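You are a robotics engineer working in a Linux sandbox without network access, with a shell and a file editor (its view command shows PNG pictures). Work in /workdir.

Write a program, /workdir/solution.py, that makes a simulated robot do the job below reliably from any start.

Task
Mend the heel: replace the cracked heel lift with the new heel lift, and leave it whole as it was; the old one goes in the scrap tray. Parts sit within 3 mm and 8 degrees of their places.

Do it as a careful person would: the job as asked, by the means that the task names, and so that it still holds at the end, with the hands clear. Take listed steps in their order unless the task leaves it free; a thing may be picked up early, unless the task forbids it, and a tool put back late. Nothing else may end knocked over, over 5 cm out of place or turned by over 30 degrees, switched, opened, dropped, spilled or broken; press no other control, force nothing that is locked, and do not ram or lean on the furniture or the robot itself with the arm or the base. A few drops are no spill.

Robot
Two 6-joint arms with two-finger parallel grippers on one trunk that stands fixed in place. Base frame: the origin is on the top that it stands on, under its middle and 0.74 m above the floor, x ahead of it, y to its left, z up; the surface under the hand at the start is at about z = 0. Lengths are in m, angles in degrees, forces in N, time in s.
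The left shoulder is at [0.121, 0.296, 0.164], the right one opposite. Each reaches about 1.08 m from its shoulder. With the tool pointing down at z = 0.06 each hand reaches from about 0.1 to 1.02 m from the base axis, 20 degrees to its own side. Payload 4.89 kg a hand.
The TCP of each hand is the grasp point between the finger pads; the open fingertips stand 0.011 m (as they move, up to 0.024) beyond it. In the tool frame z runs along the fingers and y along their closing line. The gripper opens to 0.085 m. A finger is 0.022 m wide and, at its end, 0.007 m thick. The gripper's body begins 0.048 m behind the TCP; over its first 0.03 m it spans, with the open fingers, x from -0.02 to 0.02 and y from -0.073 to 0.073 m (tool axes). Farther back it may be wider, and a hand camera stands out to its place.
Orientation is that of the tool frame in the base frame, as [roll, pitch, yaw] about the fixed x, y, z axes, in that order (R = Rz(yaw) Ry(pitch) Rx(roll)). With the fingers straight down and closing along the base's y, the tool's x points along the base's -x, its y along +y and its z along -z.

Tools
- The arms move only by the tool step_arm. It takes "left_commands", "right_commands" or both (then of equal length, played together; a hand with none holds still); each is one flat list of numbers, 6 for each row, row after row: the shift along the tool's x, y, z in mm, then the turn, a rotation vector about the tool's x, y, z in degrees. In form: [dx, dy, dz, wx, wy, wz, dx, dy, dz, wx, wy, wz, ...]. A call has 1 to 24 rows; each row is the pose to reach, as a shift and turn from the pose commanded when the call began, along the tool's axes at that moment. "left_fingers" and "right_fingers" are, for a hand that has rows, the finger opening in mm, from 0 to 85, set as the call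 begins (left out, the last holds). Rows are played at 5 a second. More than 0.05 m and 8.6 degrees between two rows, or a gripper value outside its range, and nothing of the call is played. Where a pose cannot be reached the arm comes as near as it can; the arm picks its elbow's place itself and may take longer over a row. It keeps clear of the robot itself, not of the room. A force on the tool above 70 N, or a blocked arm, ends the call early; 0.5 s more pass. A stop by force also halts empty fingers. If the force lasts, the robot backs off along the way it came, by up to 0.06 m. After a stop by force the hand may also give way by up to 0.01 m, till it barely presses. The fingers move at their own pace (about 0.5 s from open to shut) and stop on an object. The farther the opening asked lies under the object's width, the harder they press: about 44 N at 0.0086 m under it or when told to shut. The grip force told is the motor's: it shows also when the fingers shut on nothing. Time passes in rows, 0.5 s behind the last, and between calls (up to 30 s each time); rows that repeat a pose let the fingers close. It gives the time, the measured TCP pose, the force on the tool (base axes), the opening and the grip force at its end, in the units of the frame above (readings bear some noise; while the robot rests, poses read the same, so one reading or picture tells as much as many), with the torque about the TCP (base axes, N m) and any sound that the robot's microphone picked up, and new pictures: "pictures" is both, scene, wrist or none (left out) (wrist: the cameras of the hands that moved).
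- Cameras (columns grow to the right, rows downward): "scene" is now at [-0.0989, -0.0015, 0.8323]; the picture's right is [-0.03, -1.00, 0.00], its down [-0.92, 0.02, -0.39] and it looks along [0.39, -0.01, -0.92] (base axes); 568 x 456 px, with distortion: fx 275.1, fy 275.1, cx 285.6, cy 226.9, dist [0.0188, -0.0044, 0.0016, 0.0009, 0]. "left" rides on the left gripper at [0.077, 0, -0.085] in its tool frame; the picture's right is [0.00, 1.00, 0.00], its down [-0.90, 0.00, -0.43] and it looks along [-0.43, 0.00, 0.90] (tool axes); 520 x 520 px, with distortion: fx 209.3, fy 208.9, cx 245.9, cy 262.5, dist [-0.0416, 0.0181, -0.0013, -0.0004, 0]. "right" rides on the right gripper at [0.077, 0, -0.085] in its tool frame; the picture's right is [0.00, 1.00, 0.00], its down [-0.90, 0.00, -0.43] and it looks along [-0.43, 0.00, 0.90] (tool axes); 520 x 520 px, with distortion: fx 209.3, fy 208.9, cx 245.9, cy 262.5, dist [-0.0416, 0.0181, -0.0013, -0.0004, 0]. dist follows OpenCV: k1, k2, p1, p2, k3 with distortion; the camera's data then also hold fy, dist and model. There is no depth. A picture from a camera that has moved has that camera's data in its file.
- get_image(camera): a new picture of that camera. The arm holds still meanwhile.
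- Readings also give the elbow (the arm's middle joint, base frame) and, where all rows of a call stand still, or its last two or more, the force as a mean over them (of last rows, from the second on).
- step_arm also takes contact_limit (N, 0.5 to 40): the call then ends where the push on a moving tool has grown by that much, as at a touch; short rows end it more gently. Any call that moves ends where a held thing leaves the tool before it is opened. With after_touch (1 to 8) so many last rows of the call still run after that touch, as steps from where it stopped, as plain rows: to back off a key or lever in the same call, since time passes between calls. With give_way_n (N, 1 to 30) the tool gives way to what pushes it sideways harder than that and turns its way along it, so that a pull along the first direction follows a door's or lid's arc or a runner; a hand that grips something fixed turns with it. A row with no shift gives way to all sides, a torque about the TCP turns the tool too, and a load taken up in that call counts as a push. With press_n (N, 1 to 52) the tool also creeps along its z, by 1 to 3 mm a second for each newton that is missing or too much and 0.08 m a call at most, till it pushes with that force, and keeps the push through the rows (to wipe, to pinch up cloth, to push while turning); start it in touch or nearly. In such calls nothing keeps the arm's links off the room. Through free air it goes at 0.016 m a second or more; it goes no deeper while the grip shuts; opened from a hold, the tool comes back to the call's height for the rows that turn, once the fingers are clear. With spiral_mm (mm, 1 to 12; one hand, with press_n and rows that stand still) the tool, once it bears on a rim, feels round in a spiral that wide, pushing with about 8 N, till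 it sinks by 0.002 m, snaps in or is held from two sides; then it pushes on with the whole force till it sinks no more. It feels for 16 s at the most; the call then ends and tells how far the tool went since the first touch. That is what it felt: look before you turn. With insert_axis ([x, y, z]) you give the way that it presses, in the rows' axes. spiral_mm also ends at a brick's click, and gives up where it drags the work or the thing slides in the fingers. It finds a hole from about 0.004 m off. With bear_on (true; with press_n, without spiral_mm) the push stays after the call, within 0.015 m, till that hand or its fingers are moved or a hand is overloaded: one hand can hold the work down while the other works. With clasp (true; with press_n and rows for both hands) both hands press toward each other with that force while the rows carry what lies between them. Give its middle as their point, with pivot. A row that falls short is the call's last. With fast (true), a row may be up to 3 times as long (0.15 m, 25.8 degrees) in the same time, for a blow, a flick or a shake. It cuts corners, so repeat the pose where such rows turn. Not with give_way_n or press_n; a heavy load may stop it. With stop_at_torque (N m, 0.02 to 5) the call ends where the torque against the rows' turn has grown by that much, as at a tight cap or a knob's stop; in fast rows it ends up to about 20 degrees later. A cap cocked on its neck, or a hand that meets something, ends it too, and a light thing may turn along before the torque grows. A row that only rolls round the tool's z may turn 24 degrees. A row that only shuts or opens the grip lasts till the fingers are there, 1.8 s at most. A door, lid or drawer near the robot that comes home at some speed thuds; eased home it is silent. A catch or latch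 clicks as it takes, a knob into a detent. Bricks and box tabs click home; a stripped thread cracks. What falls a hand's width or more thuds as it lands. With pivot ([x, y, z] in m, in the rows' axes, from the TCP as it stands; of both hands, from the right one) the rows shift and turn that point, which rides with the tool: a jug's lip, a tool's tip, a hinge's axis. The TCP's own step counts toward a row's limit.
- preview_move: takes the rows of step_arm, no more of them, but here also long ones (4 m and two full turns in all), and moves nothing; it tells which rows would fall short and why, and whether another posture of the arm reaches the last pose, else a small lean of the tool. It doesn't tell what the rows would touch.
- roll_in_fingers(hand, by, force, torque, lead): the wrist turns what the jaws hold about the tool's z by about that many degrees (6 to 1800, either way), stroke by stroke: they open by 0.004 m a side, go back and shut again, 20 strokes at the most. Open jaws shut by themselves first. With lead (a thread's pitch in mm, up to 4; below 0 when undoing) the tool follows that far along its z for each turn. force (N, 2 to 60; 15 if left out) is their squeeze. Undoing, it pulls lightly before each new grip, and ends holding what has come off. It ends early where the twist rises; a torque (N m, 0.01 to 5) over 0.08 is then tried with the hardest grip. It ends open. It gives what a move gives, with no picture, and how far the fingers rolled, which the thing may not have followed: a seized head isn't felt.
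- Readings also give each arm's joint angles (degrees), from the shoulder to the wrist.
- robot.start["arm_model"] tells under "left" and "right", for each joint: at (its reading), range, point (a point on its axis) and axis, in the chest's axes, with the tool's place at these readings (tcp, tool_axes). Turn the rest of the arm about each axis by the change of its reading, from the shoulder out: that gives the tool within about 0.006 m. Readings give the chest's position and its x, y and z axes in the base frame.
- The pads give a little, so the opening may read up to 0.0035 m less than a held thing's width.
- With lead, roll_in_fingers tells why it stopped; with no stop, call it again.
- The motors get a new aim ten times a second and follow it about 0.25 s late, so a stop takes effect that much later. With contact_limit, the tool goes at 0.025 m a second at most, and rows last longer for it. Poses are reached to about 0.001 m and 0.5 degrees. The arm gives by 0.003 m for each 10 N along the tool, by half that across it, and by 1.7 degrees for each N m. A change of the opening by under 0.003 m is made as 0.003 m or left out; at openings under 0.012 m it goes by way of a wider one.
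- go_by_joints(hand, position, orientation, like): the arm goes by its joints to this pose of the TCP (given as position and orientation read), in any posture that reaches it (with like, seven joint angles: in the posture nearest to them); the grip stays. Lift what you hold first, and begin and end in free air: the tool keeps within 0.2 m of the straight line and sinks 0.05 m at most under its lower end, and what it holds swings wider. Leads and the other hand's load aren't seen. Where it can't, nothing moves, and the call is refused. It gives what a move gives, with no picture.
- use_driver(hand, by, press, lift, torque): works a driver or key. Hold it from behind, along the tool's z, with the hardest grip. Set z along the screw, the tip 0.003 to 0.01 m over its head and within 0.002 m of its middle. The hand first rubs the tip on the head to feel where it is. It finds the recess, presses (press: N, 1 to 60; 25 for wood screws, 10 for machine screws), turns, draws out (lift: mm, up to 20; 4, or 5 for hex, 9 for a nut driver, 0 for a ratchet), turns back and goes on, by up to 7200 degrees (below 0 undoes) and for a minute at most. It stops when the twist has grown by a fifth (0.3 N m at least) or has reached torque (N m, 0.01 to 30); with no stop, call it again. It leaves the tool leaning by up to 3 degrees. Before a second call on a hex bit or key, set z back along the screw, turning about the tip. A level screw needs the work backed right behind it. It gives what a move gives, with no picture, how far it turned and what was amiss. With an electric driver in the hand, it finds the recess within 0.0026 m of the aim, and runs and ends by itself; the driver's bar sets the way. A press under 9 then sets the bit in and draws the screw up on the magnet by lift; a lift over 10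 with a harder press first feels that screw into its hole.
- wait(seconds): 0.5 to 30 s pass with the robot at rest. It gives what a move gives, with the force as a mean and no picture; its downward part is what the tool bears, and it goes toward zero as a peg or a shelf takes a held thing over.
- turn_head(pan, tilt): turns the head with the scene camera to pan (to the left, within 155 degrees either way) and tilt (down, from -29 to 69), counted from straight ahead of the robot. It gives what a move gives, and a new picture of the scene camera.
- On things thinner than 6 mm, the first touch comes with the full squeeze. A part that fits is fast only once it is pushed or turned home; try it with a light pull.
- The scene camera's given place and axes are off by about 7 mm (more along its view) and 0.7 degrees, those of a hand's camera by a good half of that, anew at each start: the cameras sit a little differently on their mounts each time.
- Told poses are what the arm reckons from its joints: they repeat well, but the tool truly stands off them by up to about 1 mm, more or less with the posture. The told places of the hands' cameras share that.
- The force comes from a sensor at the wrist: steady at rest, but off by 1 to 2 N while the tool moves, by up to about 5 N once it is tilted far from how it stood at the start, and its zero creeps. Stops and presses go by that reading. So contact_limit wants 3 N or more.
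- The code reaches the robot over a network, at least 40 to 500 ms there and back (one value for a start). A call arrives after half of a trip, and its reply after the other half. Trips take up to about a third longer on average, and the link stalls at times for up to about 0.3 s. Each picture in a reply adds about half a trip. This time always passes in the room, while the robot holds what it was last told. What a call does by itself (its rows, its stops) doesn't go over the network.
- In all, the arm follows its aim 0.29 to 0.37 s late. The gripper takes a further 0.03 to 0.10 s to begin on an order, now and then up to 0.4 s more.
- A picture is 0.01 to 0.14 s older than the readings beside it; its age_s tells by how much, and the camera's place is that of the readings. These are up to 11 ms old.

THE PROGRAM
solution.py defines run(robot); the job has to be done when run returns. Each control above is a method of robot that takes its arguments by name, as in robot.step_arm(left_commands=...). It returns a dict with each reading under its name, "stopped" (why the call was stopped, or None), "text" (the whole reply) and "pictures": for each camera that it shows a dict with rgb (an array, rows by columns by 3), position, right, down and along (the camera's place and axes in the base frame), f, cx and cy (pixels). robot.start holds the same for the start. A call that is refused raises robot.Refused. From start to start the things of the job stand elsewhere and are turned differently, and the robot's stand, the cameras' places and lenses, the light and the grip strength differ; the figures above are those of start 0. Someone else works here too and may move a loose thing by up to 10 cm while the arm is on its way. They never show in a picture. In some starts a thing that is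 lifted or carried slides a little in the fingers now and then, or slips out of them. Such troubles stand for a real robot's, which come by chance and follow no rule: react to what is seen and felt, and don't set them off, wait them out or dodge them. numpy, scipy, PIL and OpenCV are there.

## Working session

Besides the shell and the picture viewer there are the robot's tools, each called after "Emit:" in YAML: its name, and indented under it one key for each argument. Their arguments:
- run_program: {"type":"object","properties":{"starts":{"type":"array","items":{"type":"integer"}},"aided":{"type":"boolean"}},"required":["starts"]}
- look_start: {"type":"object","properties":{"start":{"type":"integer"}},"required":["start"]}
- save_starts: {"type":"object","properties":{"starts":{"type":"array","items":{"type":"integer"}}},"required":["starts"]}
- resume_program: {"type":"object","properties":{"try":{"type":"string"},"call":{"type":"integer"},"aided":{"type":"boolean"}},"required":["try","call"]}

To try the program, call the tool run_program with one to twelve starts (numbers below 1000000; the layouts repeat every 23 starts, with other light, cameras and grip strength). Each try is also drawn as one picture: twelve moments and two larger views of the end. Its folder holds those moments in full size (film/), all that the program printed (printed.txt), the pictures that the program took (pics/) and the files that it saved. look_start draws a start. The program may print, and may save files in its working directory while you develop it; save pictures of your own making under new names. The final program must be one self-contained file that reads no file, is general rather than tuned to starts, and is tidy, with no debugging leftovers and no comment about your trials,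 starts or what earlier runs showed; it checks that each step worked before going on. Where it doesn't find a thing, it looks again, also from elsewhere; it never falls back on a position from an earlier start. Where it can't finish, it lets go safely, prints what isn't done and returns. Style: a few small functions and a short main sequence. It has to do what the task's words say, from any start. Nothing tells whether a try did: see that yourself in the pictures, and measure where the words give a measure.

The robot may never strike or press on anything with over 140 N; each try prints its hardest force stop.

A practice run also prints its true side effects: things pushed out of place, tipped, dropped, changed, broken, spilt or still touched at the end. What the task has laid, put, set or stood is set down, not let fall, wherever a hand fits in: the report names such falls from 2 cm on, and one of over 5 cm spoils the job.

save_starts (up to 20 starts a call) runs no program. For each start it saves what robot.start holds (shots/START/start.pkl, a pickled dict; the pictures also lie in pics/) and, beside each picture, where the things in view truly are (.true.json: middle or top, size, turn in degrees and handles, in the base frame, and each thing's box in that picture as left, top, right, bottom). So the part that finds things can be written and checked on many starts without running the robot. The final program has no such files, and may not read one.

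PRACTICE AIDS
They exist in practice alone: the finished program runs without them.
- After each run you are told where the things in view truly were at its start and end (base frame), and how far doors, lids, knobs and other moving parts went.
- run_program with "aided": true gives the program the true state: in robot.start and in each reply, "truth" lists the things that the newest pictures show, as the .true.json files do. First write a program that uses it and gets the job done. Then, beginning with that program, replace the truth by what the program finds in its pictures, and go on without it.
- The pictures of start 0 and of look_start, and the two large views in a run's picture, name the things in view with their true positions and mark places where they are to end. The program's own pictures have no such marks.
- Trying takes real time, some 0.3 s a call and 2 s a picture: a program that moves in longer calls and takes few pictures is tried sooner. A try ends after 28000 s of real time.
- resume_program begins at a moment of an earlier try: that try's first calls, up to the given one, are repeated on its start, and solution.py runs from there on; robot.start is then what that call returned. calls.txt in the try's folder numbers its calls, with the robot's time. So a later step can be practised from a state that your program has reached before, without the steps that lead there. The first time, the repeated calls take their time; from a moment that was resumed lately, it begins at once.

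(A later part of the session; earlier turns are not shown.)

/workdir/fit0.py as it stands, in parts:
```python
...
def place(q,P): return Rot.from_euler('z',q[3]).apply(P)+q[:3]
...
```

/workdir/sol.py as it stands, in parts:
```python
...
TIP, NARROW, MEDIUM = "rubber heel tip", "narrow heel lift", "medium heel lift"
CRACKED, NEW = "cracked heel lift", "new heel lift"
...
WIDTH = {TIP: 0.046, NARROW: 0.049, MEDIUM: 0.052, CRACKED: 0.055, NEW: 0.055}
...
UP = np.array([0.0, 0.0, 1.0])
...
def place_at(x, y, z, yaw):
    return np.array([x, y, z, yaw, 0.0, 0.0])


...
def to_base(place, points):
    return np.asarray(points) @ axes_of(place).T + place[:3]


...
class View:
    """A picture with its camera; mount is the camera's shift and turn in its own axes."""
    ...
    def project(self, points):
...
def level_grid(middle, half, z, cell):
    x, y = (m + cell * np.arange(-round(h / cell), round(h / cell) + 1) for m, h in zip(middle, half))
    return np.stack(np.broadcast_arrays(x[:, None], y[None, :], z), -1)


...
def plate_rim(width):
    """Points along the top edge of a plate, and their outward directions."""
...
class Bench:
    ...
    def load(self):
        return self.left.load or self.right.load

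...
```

```bash
cd /workdir; n=$(grep -n "STEP fit the new" runs/008_start17/printed.txt | cut -d: -f1); tail -n +$n runs/008_start17/printed.txt | grep -v "fit_plate\|match_plate" | cut -c1-260 | head -170
```

```text
STEP fit the new heel lift
   #119 l t=241.1 [229.0 -197.2 239.8 92.3 0.0] F [0.3, -0.8, -0.4] o 0.0655  
   #120 LOOK 15 {'new': (227, -112, 5, 31.0, 0), 'med': (383, 601, 5, -90.0, 0), 'nar': (262, 621, 5, -89.0, 0), 'rub': (122, -180, 5, -30.0, 0), 'cra': (446, -159, 9, -88.0, 0), 'scr': (454, -152, 13, -112.0, 0)}
   sight_plate new heel lift -> [226.3 -95.3 -13.7 30.8 0.0 0.0] 
   choose_grip new heel lift [226.3 -95.3 -13.7 30.8 0.0 0.0] (G(l,0,0)) -> G(l,0,0) 
   #121 l t=243.3 [229.2 -197.3 239.6 92.8 0.0] F [0.8, 0.0, -0.3] o 0.0695  
   #122 l t=249.5 [229.3 -126.0 136.4 -73.5 -0.2] F [0.1, -0.7, 0.2] o 0.0695  
   #123 l t=252.5 [228.4 -93.9 90.0 -149.2 0.1] F [0.3, -0.8, -0.1] o 0.0695  
   #124 l t=253.7 [229.4 -93.8 38.8 -149.1 -0.2] F [0.4, -0.5, 0.8] o 0.0695  
   #125 LOOK 16 {'new': (216, -188, 5, 32.0, 0), 'med': (383, 601, 5, -90.0, 0), 'nar': (262, 621, 5, -89.0, 0), 'rub': (122, -180, 5, -30.0, 0), 'cra': (446, -159, 9, -88.0, 0), 'scr': (454, -152, 13, -112.0, 0)}
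   sight_plate new heel lift -> None 
   #126 l t=256.6 [198.2 -249.2 239.7 -149.1 0.1] F [-0.4, -0.4, -0.1] o 0.0695  
   #127 l t=258.4 [227.1 -95.8 240.0 -149.1 -0.1] F [-0.1, -0.8, 0.8] o 0.0695  
   #128 LOOK 17 {'new': (215, -195, 5, 32.0, 0), 'med': (383, 601, 5, -90.0, 0), 'nar': (262, 621, 5, -89.0, 0), 'rub': (122, -180, 5, -30.0, 0), 'cra': (446, -159, 9, -88.0, 0), 'scr': (454, -152, 13, -112.0, 0)}
   sight_plate new heel lift -> [214.0 -197.8 5.3 31.5 0.0 0.0] 
   choose_grip new heel lift [214.0 -197.8 5.3 31.5 0.0 0.0] (G(l,0,0)) -> G(l,0,0) 
   #129 l t=259.9 [226.9 -96.1 239.9 -149.1 0.0] F [-0.2, -0.7, 0.6] o 0.0695  
   #130 l t=261.9 [216.4 -196.0 57.4 -148.7 -0.0] F [1.1, -0.2, 0.7] o 0.0695  
   #131 LOOK 18 {'new': (215, -195, 5, 32.0, 0), 'med': (383, 601, 5, -90.0, 0), 'nar': (262, 621, 5, -89.0, 0), 'rub': (122, -180, 5, -30.0, 0), 'cra': (446, -159, 9, -88.0, 0), 'scr': (454, -152, 13, -112.0, 0)}
   sight_plate new heel lift -> [215.8 -194.4 10.7 32.7 0.0 0.0] 
   #132 l t=263.2 [218.3 -192.2 47.2 -147.1 0.1] F [0.5, 0.1, 0.0] o 0.0695  
   #133 l t=265.2 [218.3 -193.0 22.2 -147.1 -0.1] F [0.9, -0.7, 0.3] o 0.0695 {'contact_limit': 8} 
   #134 l t=267.2 [218.4 -193.0 22.3 -147.5 -0.1] F [0.0, -0.2, 0.7] o 0.0548  
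   #135 l t=269.0 [218.3 -193.2 65.9 -147.5 -0.1] F [0.6, -0.4, -1.3] o 0.0548  
   #136 l t=273.4 [200.1 49.9 340.1 -28.2 0.0] F [0.2, -0.9, -0.3] o 0.0548  
   #137 l t=277.6 [280.3 205.7 215.9 90.2 0.4] F [0.2, -0.8, 0.1] o 0.0548  
   #138 LOOK 19 {'new': (280, 209, 199, -90.0, 1), 'med': (383, 601, 5, -90.0, 0), 'nar': (262, 621, 5, -89.0, 0), 'rub': (122, -180, 5, -30.0, 0), 'cra': (446, -159, 9, -88.0, 0), 'scr': (454, -152, 13, -112.0, 0)}
   sight_load [280.3 208.7 203.8 -89.5 0.0 0.0] -> [281.1 209.9 203.8 -89.6 1.5 0.0] 
   #139 l t=279.2 [279.4 205.7 206.2 90.5 1.8] F [0.4, -0.7, 0.5] o 0.0548 {'contact_limit': 8} 
   #140 LOOK 20 {'new': (280, 209, 189, -90.0, 2), 'med': (383, 601, 5, -90.0, 0), 'nar': (262, 621, 5, -89.0, 0), 'rub': (122, -180, 5, -30.0, 0), 'cra': (446, -159, 9, -88.0, 0), 'scr': (454, -152, 13, -112.0, 0)}
   sight_load [280.2 209.5 194.0 -89.5 0.0 0.0] -> [280.1 209.6 193.9 -89.3 0.1 0.0] 
   line_up new heel lift -> [279.6 206.0 205.3 90.3 1.9] 
   #141 l t=280.5 [279.9 206.7 196.9 90.5 1.8] F [0.8, -0.7, 0.0] o 0.0548  
   #142 l t=285.7 [279.6 206.6 157.9 90.5 1.8] F [0.2, -0.5, -0.1] o 0.0548 {'contact_limit': 6} ['stopped in row 23 (left hand): TOUCH']
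   #143 l t=287.3 [279.5 206.6 157.9 90.0 1.8] F [0.0, -0.6, 0.2] o 0.0655  
   #144 l t=288.9 [279.5 207.6 203.2 90.0 1.8] F [0.6, -0.7, 0.2] o 0.0655  
STEP fit the medium heel lift
   choose_grip medium heel lift [382.0 600.0 10.0 -89.4 0.0 0.0] (G(l,0,0)) -> G(l,0,0) 
   #145 l t=289.9 [279.6 207.6 203.2 90.0 1.8] F [0.7, -0.4, 0.1] o 0.0655  
   #146 l t=291.9 [328.7 350.5 339.2 90.4 1.0] F [0.1, -0.6, -0.1] o 0.0655  
   #147 l t=294.9 [381.8 597.1 63.7 90.4 0.3] F [0.4, -1.1, -0.1] o 0.0655  
   #148 LOOK 21 {'new': (280, 210, 140, -90.0, 0), 'med': (383, 601, 5, -90.0, 0), 'nar': (262, 621, 5, -89.0, 0), 'rub': (122, -180, 5, -30.0, 0), 'cra': (446, -159, 9, -88.0, 0)}
   sight_plate medium heel lift -> [383.3 600.6 9.9 -89.3 0.0 0.0] 
   #149 l t=296.2 [383.3 597.0 47.1 90.9 -0.3] F [0.4, -0.6, 0.0] o 0.0655  
   #150 l t=298.0 [383.4 598.0 23.0 90.9 -0.3] F [0.6, -0.6, 0.4] o 0.0655 {'contact_limit': 8} 
   #151 l t=300.0 [383.4 598.1 23.0 90.9 0.2] F [0.2, -0.4, 0.3] o 0.0517  
   #152 l t=301.8 [383.1 597.9 66.9 90.9 0.2] F [0.3, -0.6, -0.3] o 0.0517  
   #153 l t=304.4 [329.5 349.9 239.3 90.6 0.0] F [0.0, -0.3, -0.3] o 0.0517  
   #154 l t=306.2 [280.8 206.8 239.9 90.6 0.0] F [0.3, -0.2, -0.4] o 0.0517  
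   #155 l t=307.2 [280.2 207.2 217.5 90.5 0.0] F [0.2, -0.9, 0.1] o 0.0517  
   #156 LOOK 22 {'new': (280, 210, 140, -90.0, 0), 'med': (280, 210, 200, -89.0, 0), 'nar': (262, 621, 5, -89.0, 0), 'rub': (122, -180, 5, -30.0, 0), 'cra': (446, -159, 9, -88.0, 0)}
   sight_load [280.2 210.2 204.8 -89.5 0.0 0.0] -> [281.0 210.5 204.0 -88.9 2.2 0.0] 
   #157 l t=308.8 [279.5 206.7 206.6 90.0 2.1] F [1.3, -0.4, -0.2] o 0.0517 {'contact_limit': 8} 
   #158 LOOK 23 {'new': (280, 210, 140, -90.0, 0), 'med': (280, 208, 189, -90.0, 2), 'nar': (262, 621, 5, -89.0, 0), 'rub': (122, -180, 5, -30.0, 0), 'cra': (446, -159, 9, -88.0, 0), 'scr': (454, -152, 13, -112.0, 0)}
   sight_load [280.3 209.4 193.0 -89.5 0.0 0.0] -> [280.3 209.4 192.8 -89.4 0.3 0.0] 
   line_up medium heel lift -> [279.5 207.2 206.7 89.9 2.4] 
   #159 l t=310.1 [279.7 207.9 198.9 90.0 2.6] F [0.5, 0.1, 0.2] o 0.0517  
   #160 l t=314.3 [279.9 208.0 168.8 89.5 2.2] F [0.9, -0.5, -0.1] o 0.0517 {'contact_limit': 6} ['stopped in row 18 (left hand): TOUCH']
   #161 l t=315.9 [280.3 207.0 168.8 89.5 2.2] F [0.6, -0.4, 0.2] o 0.0615  
   #162 l t=317.4 [279.3 209.1 214.0 89.5 2.7] F [1.0, -0.2, -0.4] o 0.0615  
STEP fit the narrow heel lift
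   choose_grip narrow heel lift [262.0 620.0 10.0 -88.9 0.0 0.0] (G(l,0,0)) -> G(l,0,0) 
   #163 l t=318.4 [279.3 209.1 213.8 89.5 2.7] F [0.8, -0.1, -0.6] o 0.0615  
   #164 l t=319.5 [278.8 209.5 239.9 89.5 2.7] F [0.5, 0.1, -0.2] o 0.0615  
   #165 l t=322.1 [329.4 500.1 240.7 90.4 1.5] F [0.9, -0.4, 0.3] o 0.0615  
   #166 l t=324.2 [261.9 617.3 64.1 91.2 -0.4] F [0.6, -0.5, 0.4] o 0.0615  
   #167 LOOK 24 {'new': (280, 210, 140, -90.0, 0), 'med': (280, 210, 150, -90.0, 0), 'nar': (262, 621, 5, -89.0, 0), 'rub': (122, -180, 5, -30.0, 0), 'cra': (446, -159, 9, -88.0, 0)}
   sight_plate narrow heel lift -> [260.7 633.4 -4.7 -89.4 0.0 0.0] 
   choose_grip narrow heel lift [260.7 633.4 10.0 -89.4 0.0 0.0] (G(l,0,0)) -> G(l,0,0) 
   #168 l t=325.6 [261.9 617.2 63.9 91.2 -0.5] F [0.5, -0.4, 0.4] o 0.0615  
   #169 l t=326.6 [261.3 631.3 63.0 90.7 0.0] F [0.2, -0.3, 0.5] o 0.0615  
   #170 LOOK 25 {'new': (280, 210, 140, -90.0, 0), 'med': (280, 210, 150, -90.0, 0), 'nar': (262, 621, 5, -89.0, 0), 'rub': (122, -180, 5, -30.0, 0), 'cra': (446, -159, 9, -88.0, 0)}
   sight_plate narrow heel lift -> [261.7 628.6 -1.0 -89.5 0.0 0.0] 
   #171 l t=328.1 [261.5 625.1 49.0 90.6 0.0] F [0.5, -0.2, 0.5] o 0.0615  
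   #172 l t=330.1 [261.6 625.7 23.0 90.2 0.1] F [0.0, -1.1, 0.6] o 0.0615 {'contact_limit': 8} 
   #173 l t=331.8 [261.6 625.7 23.0 90.2 0.1] F [-0.1, -1.3, 0.7] o 0.0487  
   #174 l t=333.6 [261.7 625.4 67.1 90.2 0.1] F [1.2, -0.7, -0.7] o 0.0487  
   #175 l t=335.9 [329.3 500.4 240.1 90.2 0.1] F [0.1, -0.6, 0.1] o 0.0487  
   #176 l t=338.4 [281.6 206.3 239.8 90.7 0.1] F [0.2, -0.4, -0.1] o 0.0487  
   #177 l t=339.4 [280.8 207.8 218.1 90.7 0.1] F [0.6, 0.3, 0.3] o 0.0487  
   #178 LOOK 26 {'new': (280, 210, 140, -90.0, 0), 'med': (280, 210, 150, -90.0, 0), 'nar': (281, 203, 200, -89.0, 0), 'rub': (122, -180, 5, -30.0, 0), 'cra': (446, -159, 9, -88.0, 0)}
   sight_load [280.8 210.8 204.8 -89.5 0.0 0.0] -> [281.5 210.2 202.1 -88.0 -7.6 0.0] 
   #179 l t=341.1 [279.9 205.0 209.0 88.9 -7.7] F [0.6, -0.3, 0.4] o 0.0487 {'contact_limit': 8} 
   #180 LOOK 27 {'new': (280, 210, 140, -90.0, 0), 'med': (280, 210, 150, -90.0, 0), 'nar': (280, 203, 190, -90.0, 8), 'rub': (122, -180, 5, -30.0, 0), 'cra': (446, -159, 9, -88.0, 0), 'scr': (454, -152, 13, -112.0, 0)}
   sight_load [280.6 209.5 193.5 -89.5 0.0 0.0] -> [280.7 210.2 192.9 -89.7 0.2 0.0] 
   line_up narrow heel lift -> [279.5 204.7 209.0 89.1 -7.5] 
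   #181 l t=342.3 [279.1 205.0 200.9 89.4 -7.7] F [-0.2, -0.2, -0.1] o 0.0487  
   #182 l t=344.1 [279.0 204.9 195.1 89.4 -7.7] F [0.2, -0.5, 1.4] o 0.0487 {'contact_limit': 6} ['stopped in row 6 (left hand): TOUCH']
   #183 l t=346.5 [279.5 204.7 195.0 89.3 -7.2] F [-2.1, -1.8, 11.6] o 0.0487 {'press_n': 14} 
   #184 l t=347.4 [279.7 204.4 195.0 89.3 -7.4] F [-0.6, -0.3, 3.9] o 0.0487  
   #185 l t=348.7 [279.9 204.2 195.0 89.3 -7.5] F [-0.1, 0.3, 1.3] o 0.0487 {'contact_limit': 6} ['stopped in row 3 (left hand): TOUCH']
   #186 l t=366.1 [278.9 203.6 194.9 89.0 -7.2] F [1.5, -0.1, 8.0] o 0.0487 {'press_n': 14, 'spiral_mm': 4} ['the left tool went since the first touch: [-0.0005, -0.0011, -0.0002]']
   #187 l t=367.1 [278.2 203.6 194.8 89.0 -7.2] F [0.6, -0.3, 2.8] o 0.0487  
   #188 l t=368.4 [278.5 203.3 194.9 89.0 -7.7] F [-0.2, -0.1, 0.5] o 0.0487 {'contact_limit': 6} ['stopped in row 3 (left hand): TOUCH']
   #189 l t=370.0 [278.3 204.0 209.0 89.3 -7.4] F [0.2, 0.1, -1.0] o 0.0487  
fit the narrow heel lift: the narrow heel lift does not go down on the pins
   #190 l t=371.1 [278.3 204.0 209.1 89.3 -7.4] F [-0.1, 0.0, -1.2] o 0.0487  
   #191 r t=372.3 [104.9 -124.7 709.8 39.9 -0.2] F [0.0, 0.5, -0.3] o 0.0853  
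   #192 l t=373.6 [280.1 206.6 217.9 90.2 -0.2] F [0.4, -0.2, -0.4] o 0.0487  
   #193 LOOK 28 {'new': (280, 210, 140, -90.0, 0), 'med': (280, 210, 150, -90.0, 0), 'nar': (280, 202, 200, -89.0, 0), 'rub': (122, -180, 5, -30.0, 0), 'cra': (446, -159, 9, -88.0, 0)}
   sight_load [280.1 209.6 204.6 -89.5 0.0 0.0] -> [280.5 209.1 201.7 -88.5 -7.3 0.0] 
   #194 l t=375.0 [280.0 205.5 208.4 89.7 -7.2] F [-0.2, 0.3, -0.3] o 0.0487 {'contact_limit': 8} 
   #195 LOOK 29 {'new': (280, 210, 140, -90.0, 0), 'med': (280, 210, 150, -90.0, 0), 'nar': (280, 203, 190, -90.0, 7), 'rub': (122, -180, 5, -30.0, 0), 'cra': (446, -159, 9, -88.0, 0), 'scr': (454, -152, 13, -112.0, 0)}
   sight_load [280.5 210.0 192.6 -89.5 0.0 0.0] -> [280.8 202.5 194.7 -89.0 10.1 0.0] 
   #196 l t=376.6 [279.7 215.3 206.3 89.2 2.9] F [0.0, -0.6, -0.3] o 0.0487 {'contact_limit': 8} 
   #197 LOOK 30 {'new': (280, 210, 140, -90.0, 0), 'med': (280, 210, 150, -90.0, 0), 'nar': (280, 210, 189, -90.0, 3), 'rub': (122, -180, 5, -30.0, 0), 'cra': (446, -159, 9, -88.0, 0)}
   sight_load [280.4 209.9 193.3 -89.5 0.0 0.0] -> [280.5 209.7 193.2 -89.6 -0.0 0.0] 
   line_up narrow heel lift -> [279.5 215.4 206.0 89.4 2.9] 
   #198 l t=377.9 [279.7 215.3 197.7 89.2 2.9] F [0.3, -0.6, 0.0] o 0.0487  
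   #199 l t=381.2 [279.5 215.7 178.4 89.1 2.9] F [0.2, 0.3, -0.2] o 0.0487 {'contact_limit': 6} ['stopped in row 13 (left hand): TOUCH']
   #200 l t=382.8 [279.5 215.7 178.5 89.2 2.9] F [0.3, 0.3, -0.1] o 0.0584  
   #201 l t=384.3 [279.2 217.7 223.9 89.1 2.9] F [1.3, -0.5, -0.5] o 0.0584  
STEP fit the rubber heel tip
   choose_grip rubber heel tip [122.0 -180.0 10.0 -389.1 0.0 0.0] (G(l,0,0)) -> G(l,0,0) 
   #202 l t=385.3 [279.3 217.7 223.9 89.2 2.9] F [1.0, -0.6, -0.5] o 0.0584  
   #203 l t=390.5 [199.9 49.6 239.9 -60.2 1.5] F [0.1, 0.2, -0.4] o 0.0584  
   #204 l t=395.7 [125.5 -181.0 62.6 -208.9 -0.2] F [-0.4, 0.1, 0.0] o 0.0584  
   #205 LOOK 31 {'new': (280, 210, 140, -90.0, 0), 'med': (280, 210, 150, -90.0, 0), 'nar': (280, 210, 160, -90.0, 0), 'rub': (122, -180, 5, -30.0, 0), 'cra': (446, -159, 9, -88.0, 0), 'scr': (454, -152, 13, -112.0, 0)}
   sight_plate rubber heel tip -> [122.4 -179.4 9.7 -28.7 0.0 0.0] 
   #206 l t=397.1 [125.4 -181.0 49.5 -208.9 0.1] F [-0.1, -0.3, -0.4] o 0.0584  
   #207 l t=399.1 [124.6 -181.0 23.1 -208.4 0.0] F [0.0, 0.1, -0.1] o 0.0584 {'contact_limit': 8} 
   #208 l t=400.9 [124.7 -181.0 23.6 -208.4 0.0] F [0.7, -0.8, 0.6] o 0.0441  
   #209 l t=402.6 [124.4 -180.8 67.7 -208.4 -0.2] F [0.2, 0.5, -0.6] o 0.0441  
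   #210 l t=407.9 [199.1 50.4 339.7 -59.0 -0.3] F [0.4, -0.1, -1.1] o 0.0441  
   #211 l t=413.1 [280.1 205.9 219.3 90.4 0.0] F [0.9, -0.5, -0.4] o 0.0441  
   #212 LOOK 32 {'new': (280, 210, 140, -90.0, 0), 'med': (280, 210, 150, -90.0, 0), 'nar': (280, 210, 160, -90.0, 0), 'rub': (281, 209, 201, -90.0, 0), 'cra': (446, -159, 9, -88.0, 0)}
   sight_load [280.1 208.9 205.5 -89.5 0.0 0.0] -> [281.1 213.4 200.1 -89.9 8.5 0.0] 
   #213 l t=414.6 [280.4 205.5 213.1 90.7 8.4] F [0.6, -0.5, -0.9] o 0.0441 {'contact_limit': 8} 
   #214 LOOK 33 {'new': (280, 210, 140, -90.0, 0), 'med': (280, 210, 150, -90.0, 0), 'nar': (280, 210, 160, -90.0, 0), 'rub': (281, 206, 194, -90.0, 8), 'cra': (446, -159, 9, -88.0, 0), 'scr': (454, -152, 13, -112.0, 0)}
   sight_load [281.4 210.1 193.0 -89.5 0.0 0.0] -> [281.1 209.8 193.2 -89.5 0.3 0.0] 
   line_up rubber heel tip -> [279.5 205.6 212.9 90.7 8.7] 
   #215 l t=415.8 [279.1 205.4 204.7 90.8 8.4] F [0.8, -0.2, -0.6] o 0.0451  
   #216 l t=417.9 [279.2 205.5 196.5 90.8 8.4] F [1.0, -0.1, 0.2] o 0.0456 {'contact_limit': 6} ['stopped in row 7 (left hand): TOUCH']
   #217 l t=419.5 [279.2 205.5 196.4 90.8 8.4] F [0.6, -0.2, -0.1] o 0.0556  
   #218 l t=421.1 [278.6 212.3 241.3 90.8 8.5] F [0.8, 0.0, -0.2] o 0.0556  
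STEP press the rubber heel tip home
   #219 l t=422.3 [280.4 209.9 224.6 90.8 0.2] F [0.8, -0.7, -0.1] o 0.0556  
   #220 l t=423.9 [280.3 209.9 224.6 90.8 0.2] F [0.8, -0.5, 0.0] o 0.0147  
   #221 l t=425.3 [280.0 210.0 212.8 90.3 0.2] F [0.6, -0.4, 0.4] o 0.0147 {'contact_limit': 8} 
   #222 l t=428.0 [280.4 209.8 205.2 90.3 -0.3] F [0.5, 0.0, 0.5] o 0.0147 {'contact_limit': 4} ['stopped in row 11 (left hand): TOUCH']
   touch_top  -> 0.1807 
   #223 l t=430.4 [280.8 209.6 204.9 90.2 -0.2] F [-6.2, 3.2, 34.8] o 0.016 {'press_n': 35} 
   #224 l t=431.4 [280.5 209.6 205.1 90.3 -0.2] F [-0.4, 0.9, 8.0] o 0.0147  
   #225 l t=434.6 [281.4 209.5 204.7 90.2 -0.1] F [-7.1, 1.4, 49.9] o 0.0164 {'press_n': 52} 
   #226 l t=435.6 [281.0 209.5 204.9 90.2 -0.1] F [-1.2, -1.3, 18.3] o 0.0151  
   #227 l t=436.6 [279.2 210.3 217.7 90.8 0.0] F [0.6, -1.0, -0.3] o 0.0147  ['stopped in row 1 (left hand): the held thing left the tool; the commanded pose is now the measured one']
press the rubber heel tip home: the left hand fell short (stopped in row 1 (left hand): the held thing left the tool; the commanded pose is now the measured one)
   #228 l t=437.7 [279.1 210.4 217.9 90.7 -0.1] F [0.9, -1.0, -0.4] o 0.0147  
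   #229 r t=438.9 [104.9 -124.7 709.8 39.9 -0.2] F [0.0, 0.6, -0.5] o 0.0853  
   #230 l t=440.2 [280.2 209.6 223.7 90.8 -0.1] F [0.2, -0.1, -1.0] o 0.0147  
   #231 l t=441.4 [280.0 209.6 223.6 90.8 -0.1] F [0.4, -0.1, -0.9] o 0.0147  
   #232 l t=443.0 [280.5 209.6 213.8 90.2 -0.1] F [1.2, 0.1, -0.7] o 0.0147 {'contact_limit': 8} 
   #233 l t=446.1 [280.6 209.5 205.4 90.2 0.4] F [0.9, 0.1, 0.2] o 0.0147 {'contact_limit': 4} ['stopped in row 12 (left hand): TOUCH']
   touch_top  -> 0.1809 
   #234 l t=448.5 [281.3 209.5 204.9 90.2 0.2] F [-6.0, 2.3, 34.4] o 0.016 {'press_n': 35} 
   #235 l t=449.4 [280.8 209.6 205.1 90.2 0.4] F [1.3, -2.5, 8.4] o 0.0147  
   #236 l t=452.6 [281.7 209.4 204.8 90.2 0.3] F [-6.7, 0.5, 49.8] o 0.0164 {'press_n': 52} 
   #237 l t=453.6 [281.1 209.5 205.0 90.3 0.4] F [1.6, -2.3, 18.1] o 0.0147  
   #238 l t=454.6 [279.2 210.2 217.1 90.8 -0.1] F [0.8, -0.1, -0.9] o 0.0147  ['stopped in row 1 (left hand): the held thing left the tool; the commanded pose is now the measured one']
press the rubber heel tip home: the left hand fell short (stopped in row 1 (left hand): the held thing left the tool; the commanded pose is now the measured one)
   #239 l t=455.8 [279.1 210.2 217.2 90.7 -0.1] F [0.6, -0.4, -0.7] o 0.0147  
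   #240 r t=456.9 [104.9 -124.7 709.8 39.9 -0.2] F [-0.1, 0.7, -0.2] o 0.0853  
   #241 l t=457.9 [279.7 210.3 224.5 90.8 -0.1] F [0.8, -0.4, -0.6] o 0.0147  
   #242 l t=459.1 [279.8 210.3 224.6 90.7 -0.1] F [0.8, -0.4, -0.6] o 0.0147  
   #243 l t=460.5 [281.2 209.5 213.0 90.2 -0.1] F [1.1, 0.1, 0.2] o 0.0147 {'contact_limit': 8} 
   #244 l t=463.3 [280.3 209.2 205.0 90.3 -0.1] F [1.0, -0.2, 0.4] o 0.0147 {'contact_limit': 4} ['stopped in row 11 (left hand): TOUCH']
   touch_top  -> 0.1805 
   #245 l t=465.7 [280.7 209.2 204.9 90.2 -0.1] F [-5.9, 2.8, 34.6] o 0.016 {'press_n': 35} 
   #246 l t=466.7 [280.5 209.1 205.0 90.2 -0.1] F [-1.8, 0.5, 8.8] o 0.0151  
   #247 l t=469.9 [281.5 209.0 205.0 90.2 -0.1] F [-7.1, 4.4, 50.4] o 0.0164 {'press_n': 52} 
```

```bash
cd /workdir; cat mont.py; cat > v1.py <<'E'
import pickle, numpy as np, cv2, sys
from mont import mont
L=pickle.load(open('runs/008_start17/log.pkl','rb'))
print(L[19]['truth']['new heel lift'])
print({k:v for k,v in L[19]['pic'].items() if k!='rgb'})
ims=[np.asarray(L[i]['pic']['rgb']) for i in (19,22,26,32,15,24)]
W=np.vstack([np.hstack(ims[:3]),np.hstack(ims[3:])])
cv2.imwrite('v1.png',W[...,::-1])
E
python3 v1.py
```

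```text
import sys
from PIL import Image, ImageDraw
def mont(files,out,cols=3,size=None,crop=None):
    ims=[Image.open(f).convert('RGB') if isinstance(f,str) else Image.fromarray(f) for f in files]
    if crop: ims=[i.crop(crop) for i in ims]
    if size: ims=[i.resize(size,Image.BICUBIC) for i in ims]
    w=max(i.size[0] for i in ims);h=max(i.size[1] for i in ims)
    W=Image.new('RGB',(w*min(cols,len(ims)),h*((len(ims)+cols-1)//cols)))
    for k,i in enumerate(ims):
        if isinstance(files[k],str): ImageDraw.Draw(i).text((2,2),'/'.join(files[k].split('/')[-3::2]),fill=(255,255,0))
        W.paste(i,((k%cols)*w,(k//cols)*h))
    W.save(out)
if __name__=='__main__': mont(sys.argv[3:],sys.argv[1],int(sys.argv[2]))
{'name': 'new heel lift', 'centre': [0.28, 0.209, 0.199], 'size': [0.055, 0.055, 0.01], 'yaw': -90.0, 'tilt': 1, 'foot_top_z': [0.194, 0.204]}
{'position': array([0.2814, 0.1296, 0.3015]), 'right': array([-1.    , -0.0028,  0.001 ]), 'down': array([-0.0021,  0.9062,  0.4227]), 'along': array([-0.0021,  0.4227, -0.9062]), 'f': 209.3, 'cx': 245.9, 'cy': 262.5, 'fy': 208.9, 'dist': array([-0.0416,  0.0181, -0.0013, -0.0004,  0.    ]), 'model': 'radial', 'age_s': 0.043}
```

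View /workdir/v1.png

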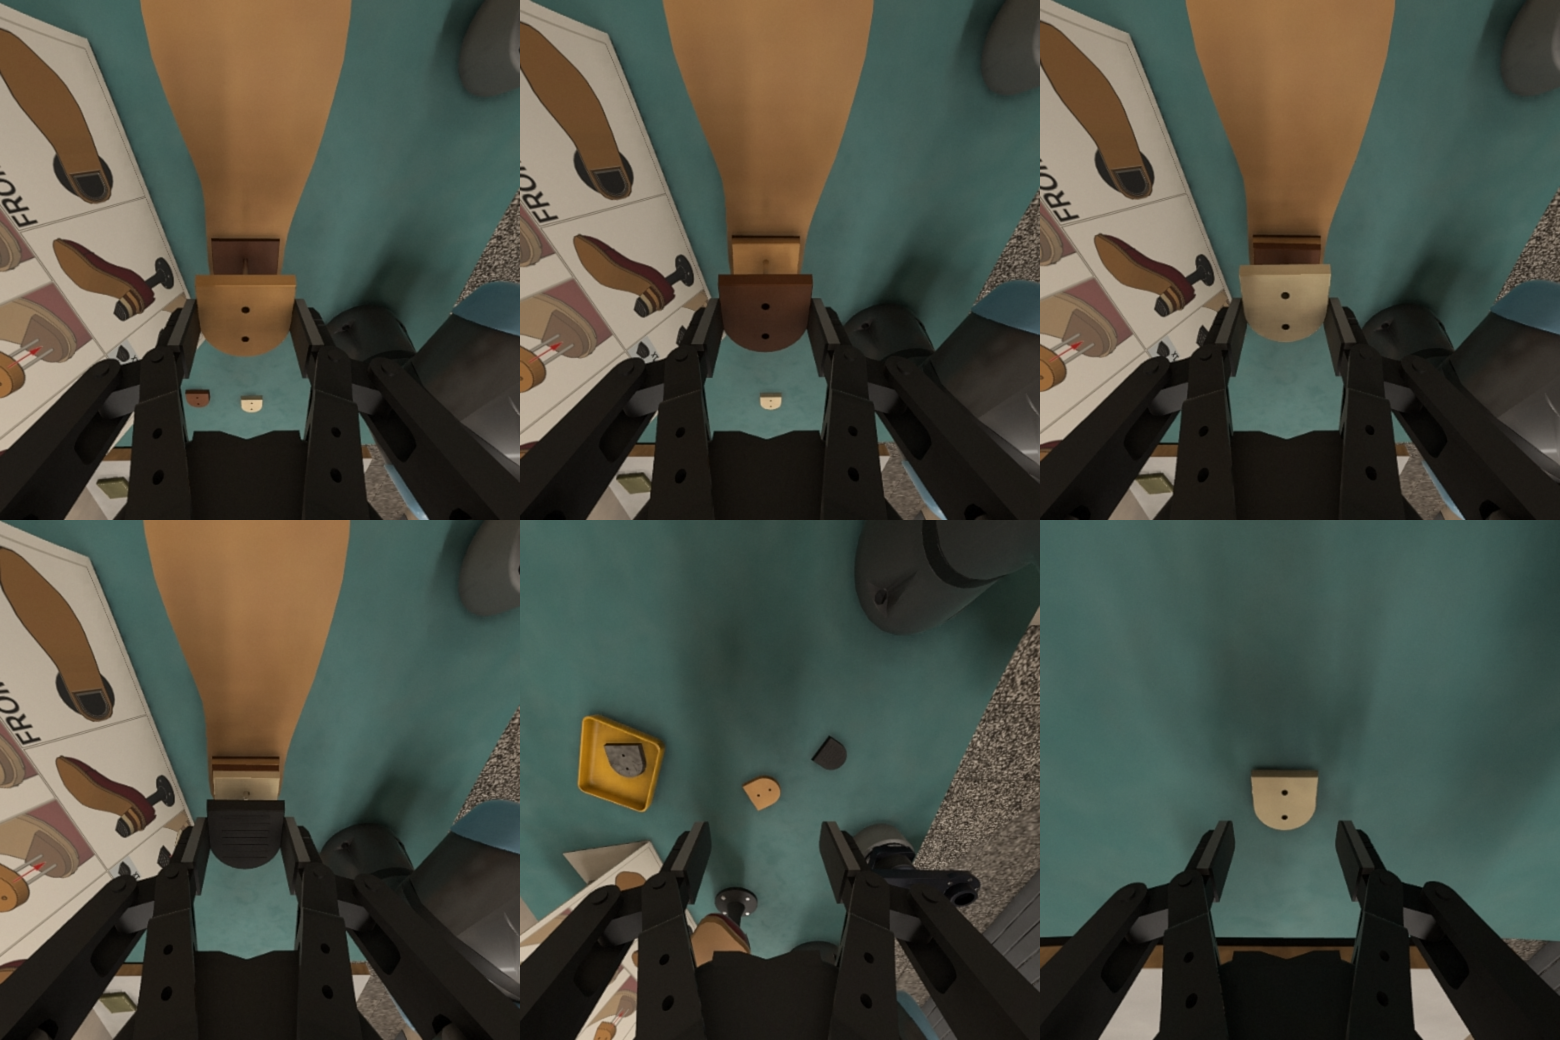

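```bash
cd /workdir; cat > v2.py <<'E'
import pickle, numpy as np, cv2, sys
from sol import *
L=pickle.load(open('runs/008_start17/log.pkl','rb'))
def draw(i,name,place,S=5,half=62):
    v=View(L[i]['pic'],L[i]['mount'])
    c=v.project(place[:3]); x0,y0=int(c[0])-half,int(c[1])-half
    im=cv2.resize(np.asarray(L[i]['pic']['rgb'])[y0:y0+2*half,x0:x0+2*half],None,fx=S,fy=S,interpolation=cv2.INTER_CUBIC)
    im=(255*(im/255.)**0.6).astype(np.uint8)
    p,_=plate_rim(WIDTH[name])
    for dz,col in ((0,(255,0,0)),(-.01,(0,255,255))):
        for q in v.project(to_base(place,p+dz*UP)):
            cv2.circle(im,(int((q[0]-x0+.5)*S),int((q[1]-y0+.5)*S)),1,col,-1)
    return im
ims=[]
for i,n in ((19,NEW),(22,MEDIUM),(26,NARROW),(32,TIP),(24,NARROW),(10,TIP)):
    t=L[i]['truth'][n]; pl=place_at(*t['centre'][:2],t['centre'][2]+.005,t['yaw'])
    if i==10: L[i]['mount']=L[19]['mount']
    ims.append(draw(i,n,pl,4,64))
cv2.imwrite('v1.png',np.vstack([np.hstack(ims[:3]),np.hstack(ims[3:])])[...,::-1])
E
python3 v2.py
```

```text
(no output)
```

View /workdir/v1.png

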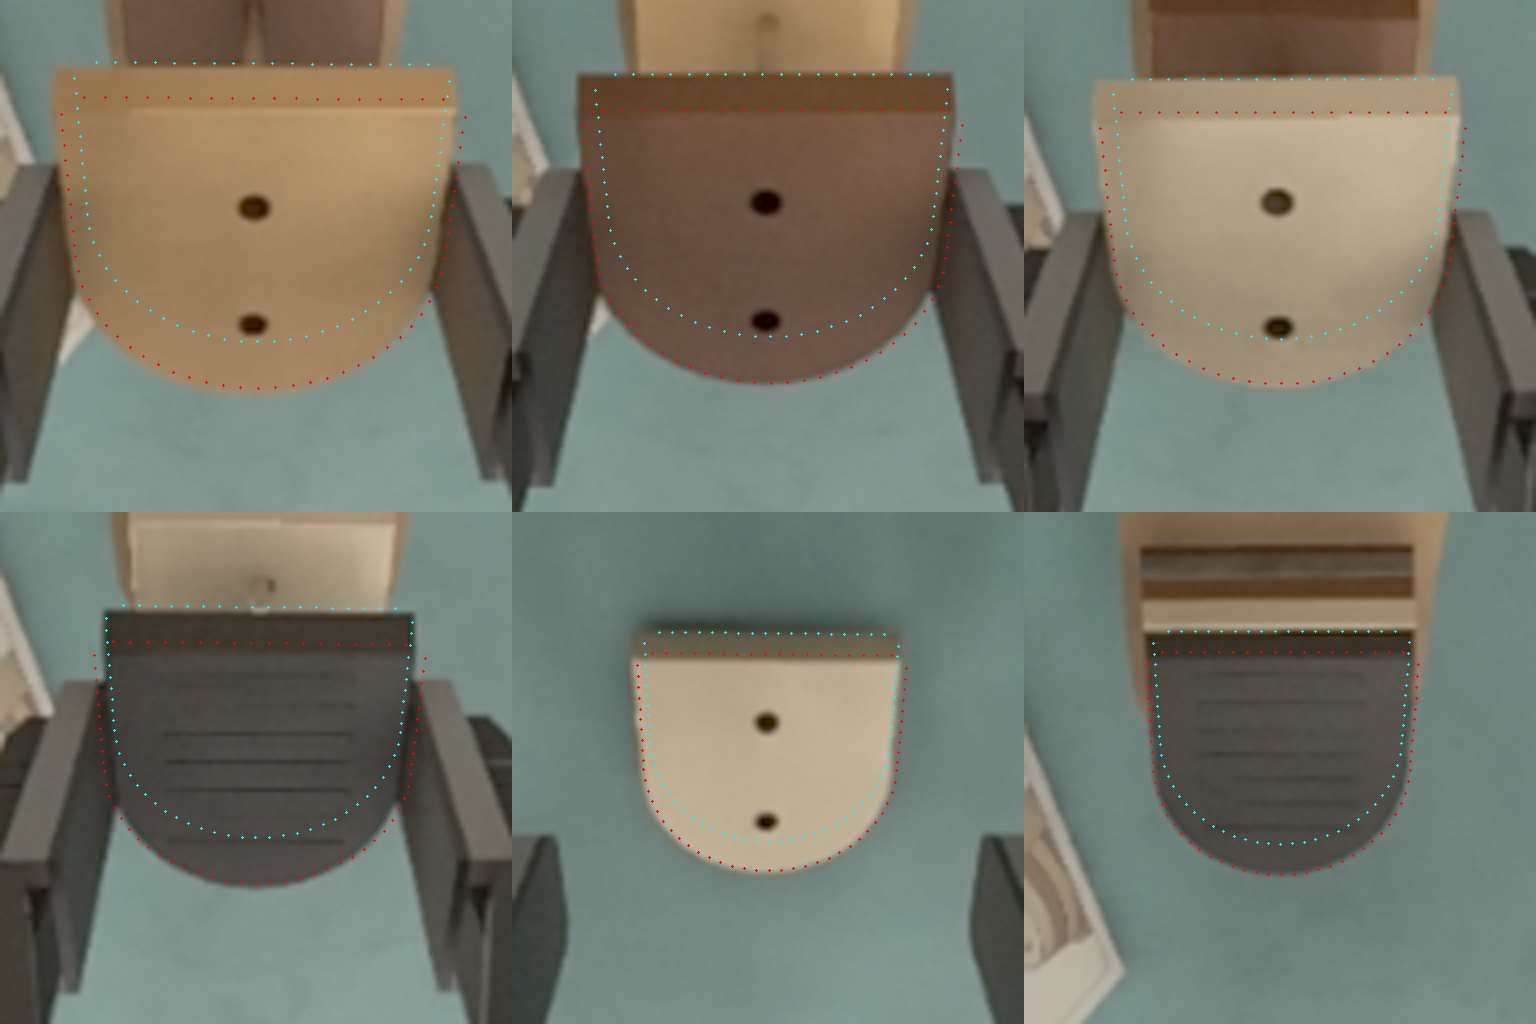

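```bash
cd /workdir; cat > v3.py <<'E'
import pickle, numpy as np, cv2, sys
from sol import *
L=pickle.load(open('runs/008_start17/log.pkl','rb'))
M=L[19]['mount']
def orth(i,name,dz=0):
    v=View(L[i]['pic'],M)
    t=L[i]['truth'][name]; pl=place_at(*t['centre'][:2],t['centre'][2]+.005+dz,t['yaw'])
    g=to_base(pl,level_grid((0,0),(.038,.038),0,.0002))
    im=cv2.remap(np.asarray(L[i]['pic']['rgb']),v.project(g).astype(np.float32),None,cv2.INTER_CUBIC)
    im=(255*(im/255.)**0.55).astype(np.uint8)
    for k in range(-35,36,5):
        for j in range(-35,36,5):
            cv2.circle(im,(190+5*k,190+5*j),0 if (k%25 or j%25) else 1,(255,0,0),-1)
    cv2.putText(im,f'{i} {name[:3]} {dz}',(2,12),0,.45,(255,255,0))
    return im
ims=[orth(i,TIP) for i in (5,6,7,8,10,31,32)]+[orth(32,TIP,-.01)]+[orth(18,NEW),orth(19,NEW),orth(19,NEW,-.01),orth(26,NARROW)]
cv2.imwrite('v1.png',np.vstack([np.hstack(ims[k:k+4]) for k in (0,4,8)])[...,::-1])
E
python3 v3.py; ls runs/*/pics | head -80
```

```text
runs/003_start4/pics:
000_left.json
000_left.png
000_right.json
000_right.png
000_scene.json
000_scene.png
002_right.json
002_right.png
004_right.json
004_right.png
007_right.json
007_right.png
009_right.json
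009_right.png
011_right.json
011_right.png
015_right.json
015_right.png
019_right.json
019_right.png
021_right.json
021_right.png
023_right.json
023_right.png
027_right.json
027_right.png
028_scene.json
028_scene.png

runs/004_start4/pics:
000_left.json
000_left.png
000_right.json
000_right.png
000_scene.json
000_scene.png
032_left.json
032_left.png
034_left.json
034_left.png
037_left.json
037_left.png
043_left.json
043_left.png
045_left.json
045_left.png
050_left.json
050_left.png
053_left.json
053_left.png
056_left.json
056_left.png
058_left.json
058_left.png
063_left.json
063_left.png
066_left.json
066_left.png
068_left.json
068_left.png
074_left.json
074_left.png
076_left.json
076_left.png
081_left.json
081_left.png
085_left.json
085_left.png
087_left.json
087_left.png
090_left.json
090_left.png
095_left.json
095_left.png
097_left.json
097_left.png
099_left.json
099_left.png
105_left.json
```

View /workdir/v1.png

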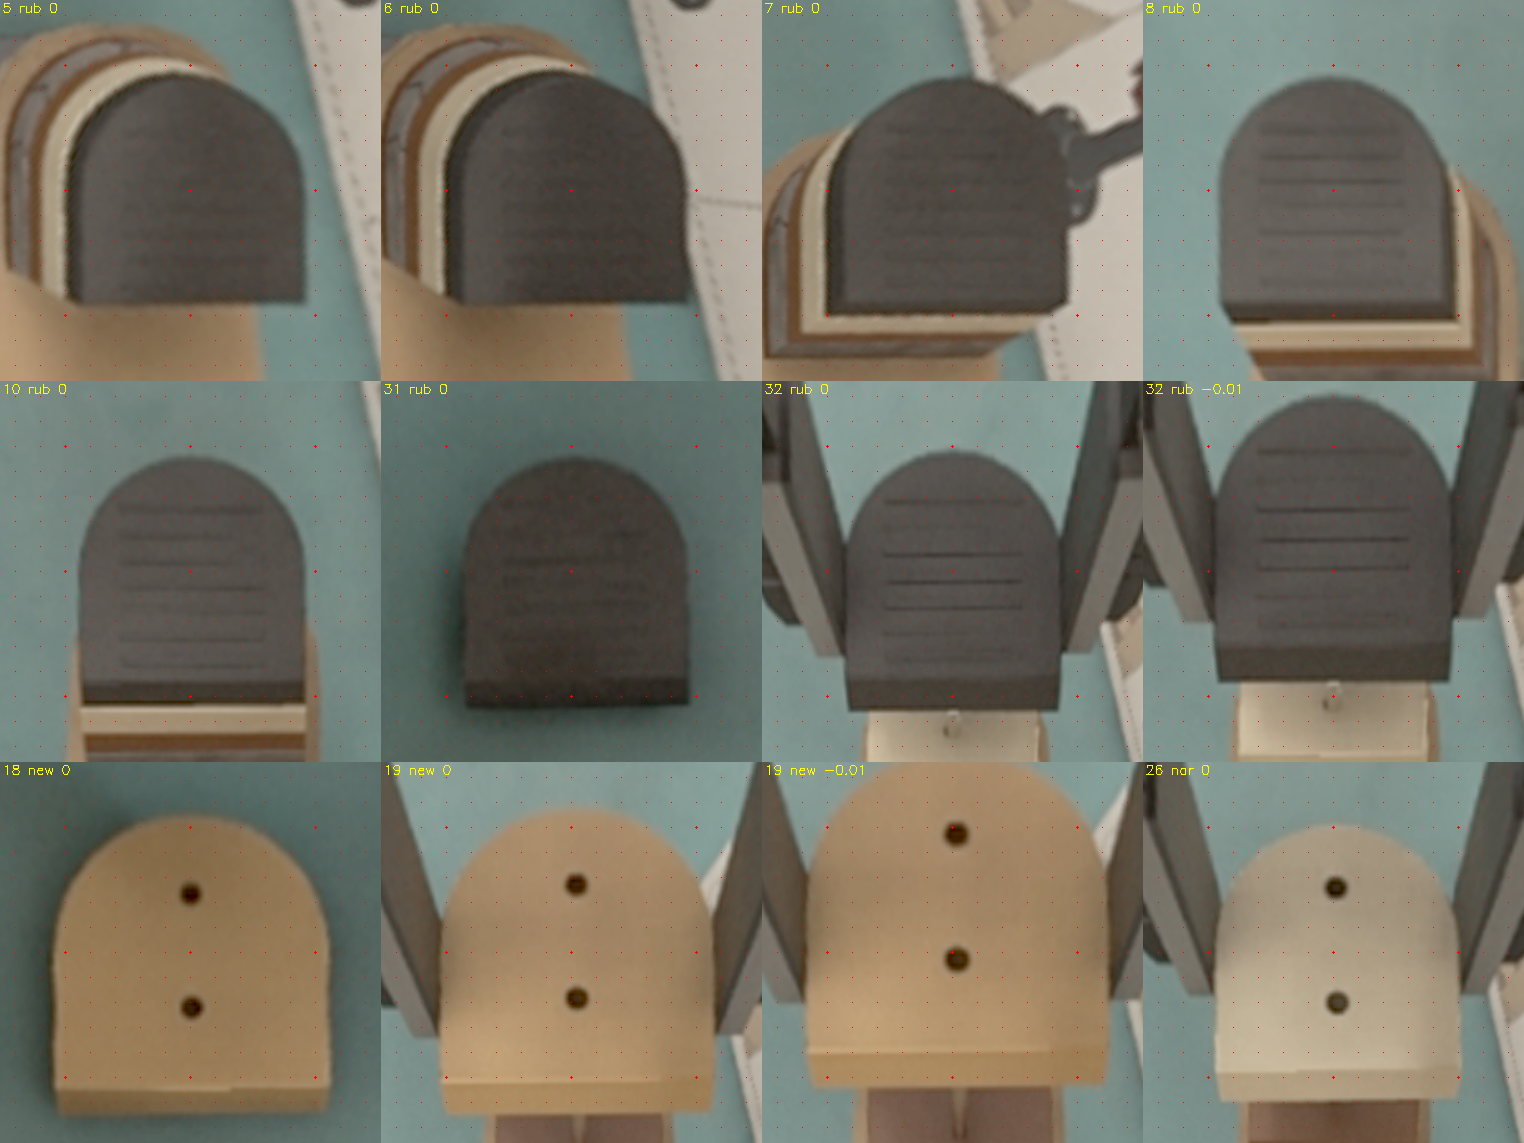

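```bash
cd /workdir; cat > v4.py <<'E'
import pickle, numpy as np, cv2, sys
from sol import *
np.set_printoptions(suppress=True,precision=2,linewidth=200)
L=pickle.load(open('runs/008_start17/log.pkl','rb'))
M=L[19]['mount']
U,OUT=plate_rim(2.0)
def shape(s):  # half widths top,bottom ; round top,bottom ; flat top,bottom  (mm)
    P=[]
    for k in (0,1):
        p=U.copy(); p[:,1]*=s[k]; p[:,0]*=np.where(p[:,0]<0,s[2+k],s[4+k]); p[:,2]=-10*k; P.append(p/1000)
    return np.vstack(P)
O=np.vstack([OUT,OUT]); low=np.arange(len(O))>=len(OUT)
def edges(v,pl,s,reach,g=1):
    p=shape(s)
    px=v.project(to_base(pl,p)); al=v.project(to_base(pl,p+1e-4*np.cross(UP,O)))-px
    n=al[:,::-1]*(-1,1)/np.linalg.norm(al,axis=1,keepdims=True)
    o=v.project(to_base(pl,p+1e-4*O))-px; n*=np.sign(np.sum(n*o,1))[:,None]
    wall=np.tile(np.sum((px[low]-px[~low])*n[low],1),2)
    use=np.where(low,wall>4,(wall>4)|(wall<0))
    st=np.arange(-reach-2,reach+2.01,.125)
    pr=cv2.remap(v.rgb**g,(px[:,None]+st[:,None]*n[:,None]).astype(np.float32),None,cv2.INTER_CUBIC)
    sl=ndimage.gaussian_filter1d(pr,4,axis=1,order=1)[:,16:-16]
    sh=np.linalg.norm(sl-.6*sl.mean(2,keepdims=True),axis=2); pk=sh.argmax(1)
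    return px+st[16+pk,None]*n,n,use&(pk>0)&(pk<sh.shape[1]-1)&(sh.max(1)>.05)
for name,ids in ((TIP,(5,6,7,8,9,10)),(TIP,(31,)),(TIP,(32,)),(TIP,(33,)),(NEW,(18,)),(NEW,(19,)),(MEDIUM,(21,)),(MEDIUM,(22,)),(NARROW,(24,25)),(NARROW,(26,)),(NARROW,(28,)),(CRACKED,(12,))):
    vs=[View(L[i]['pic'],M) for i in ids]; t=L[ids[0]]['truth'][name]
    h=WIDTH[name]*500; s0=np.array([h,h+1.5,h,h+1.5,h,h])
    if name==TIP: s0-=.5
    pitch=L[ids[0]]['pose'][4] if L[ids[0]]['load'] else 0
    def pl(x):
        p=np.array([t['centre'][0]+x[0]/1000,t['centre'][1]+x[1]/1000,t['centre'][2],t['yaw']+x[2],-pitch,0]); return np.r_[to_base(p,(0,0,.005)),p[3:]]
    def sh(x): return s0+np.r_[x[3],x[4],x[5],x[6],x[5],x[7]]
    x=np.zeros(8)
    for reach in (3,3,2,1.5):
        E=[edges(v,pl(x),sh(x),reach) for v in vs]
        f=lambda x:np.r_[np.concatenate([(np.sum((v.project(to_base(pl(x),shape(sh(x))))-e[0])*e[1],1))[e[2]] for v,e in zip(vs,E)]),.05*x]
        r=least_squares(f,x,loss='soft_l1',f_scale=.3); x=r.x
    print(name[:6],ids,'pose',x[:3],'shape-h',sh(x)-h,'err %.2f'%np.mean(abs(r.fun)),len(r.fun))
E
python3 v4.py
```

```text
rubber (5, 6, 7, 8, 9, 10) pose [0.52 0.07 0.44] shape-h [-0.37  0.2  -0.43 -0.1  -0.43  0.23] err 0.35 408
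rubber (31,) pose [-0.13  1.    1.49] shape-h [-0.48  1.08 -0.66  1.   -0.66  0.92] err 0.16 95
rubber (32,) pose [0.21 1.48 0.36] shape-h [-1.47  0.19 -0.26  1.   -0.26  0.7 ] err 0.13 71
rubber (33,) pose [0.22 1.43 0.55] shape-h [-1.57  1.03  0.    1.    0.    0.87] err 0.18 93
new he (18,) pose [-0.02  0.15  0.63] shape-h [-0.11  1.49 -0.09  1.5  -0.09  0.79] err 0.15 95
new he (19,) pose [1.08 1.48 0.48] shape-h [-0.2   0.91  0.18  1.5   0.18  0.94] err 0.15 92
medium (21,) pose [0.27 0.28 0.76] shape-h [-0.39  1.48 -0.39  1.5  -0.39  0.83] err 0.08 73
medium (22,) pose [0.96 0.5  0.17] shape-h [-0.45  1.52 -0.01  1.5  -0.01  0.74] err 0.19 94
narrow (24, 25) pose [0.8  0.36 0.21] shape-h [-0.45  1.48 -0.43  1.5  -0.43  1.11] err 0.47 138
narrow (26,) pose [0.63 0.98 1.08] shape-h [-0.18  1.65  0.07  1.5   0.07  1.19] err 0.18 94
narrow (28,) pose [0.65 0.48 0.53] shape-h [-0.31  1.44 -0.08  1.5  -0.08  1.02] err 0.17 94
cracke (12,) pose [0.69 0.42 0.12] shape-h [-0.39  1.76 -0.33  1.5  -0.33  1.21] err 0.16 95
```

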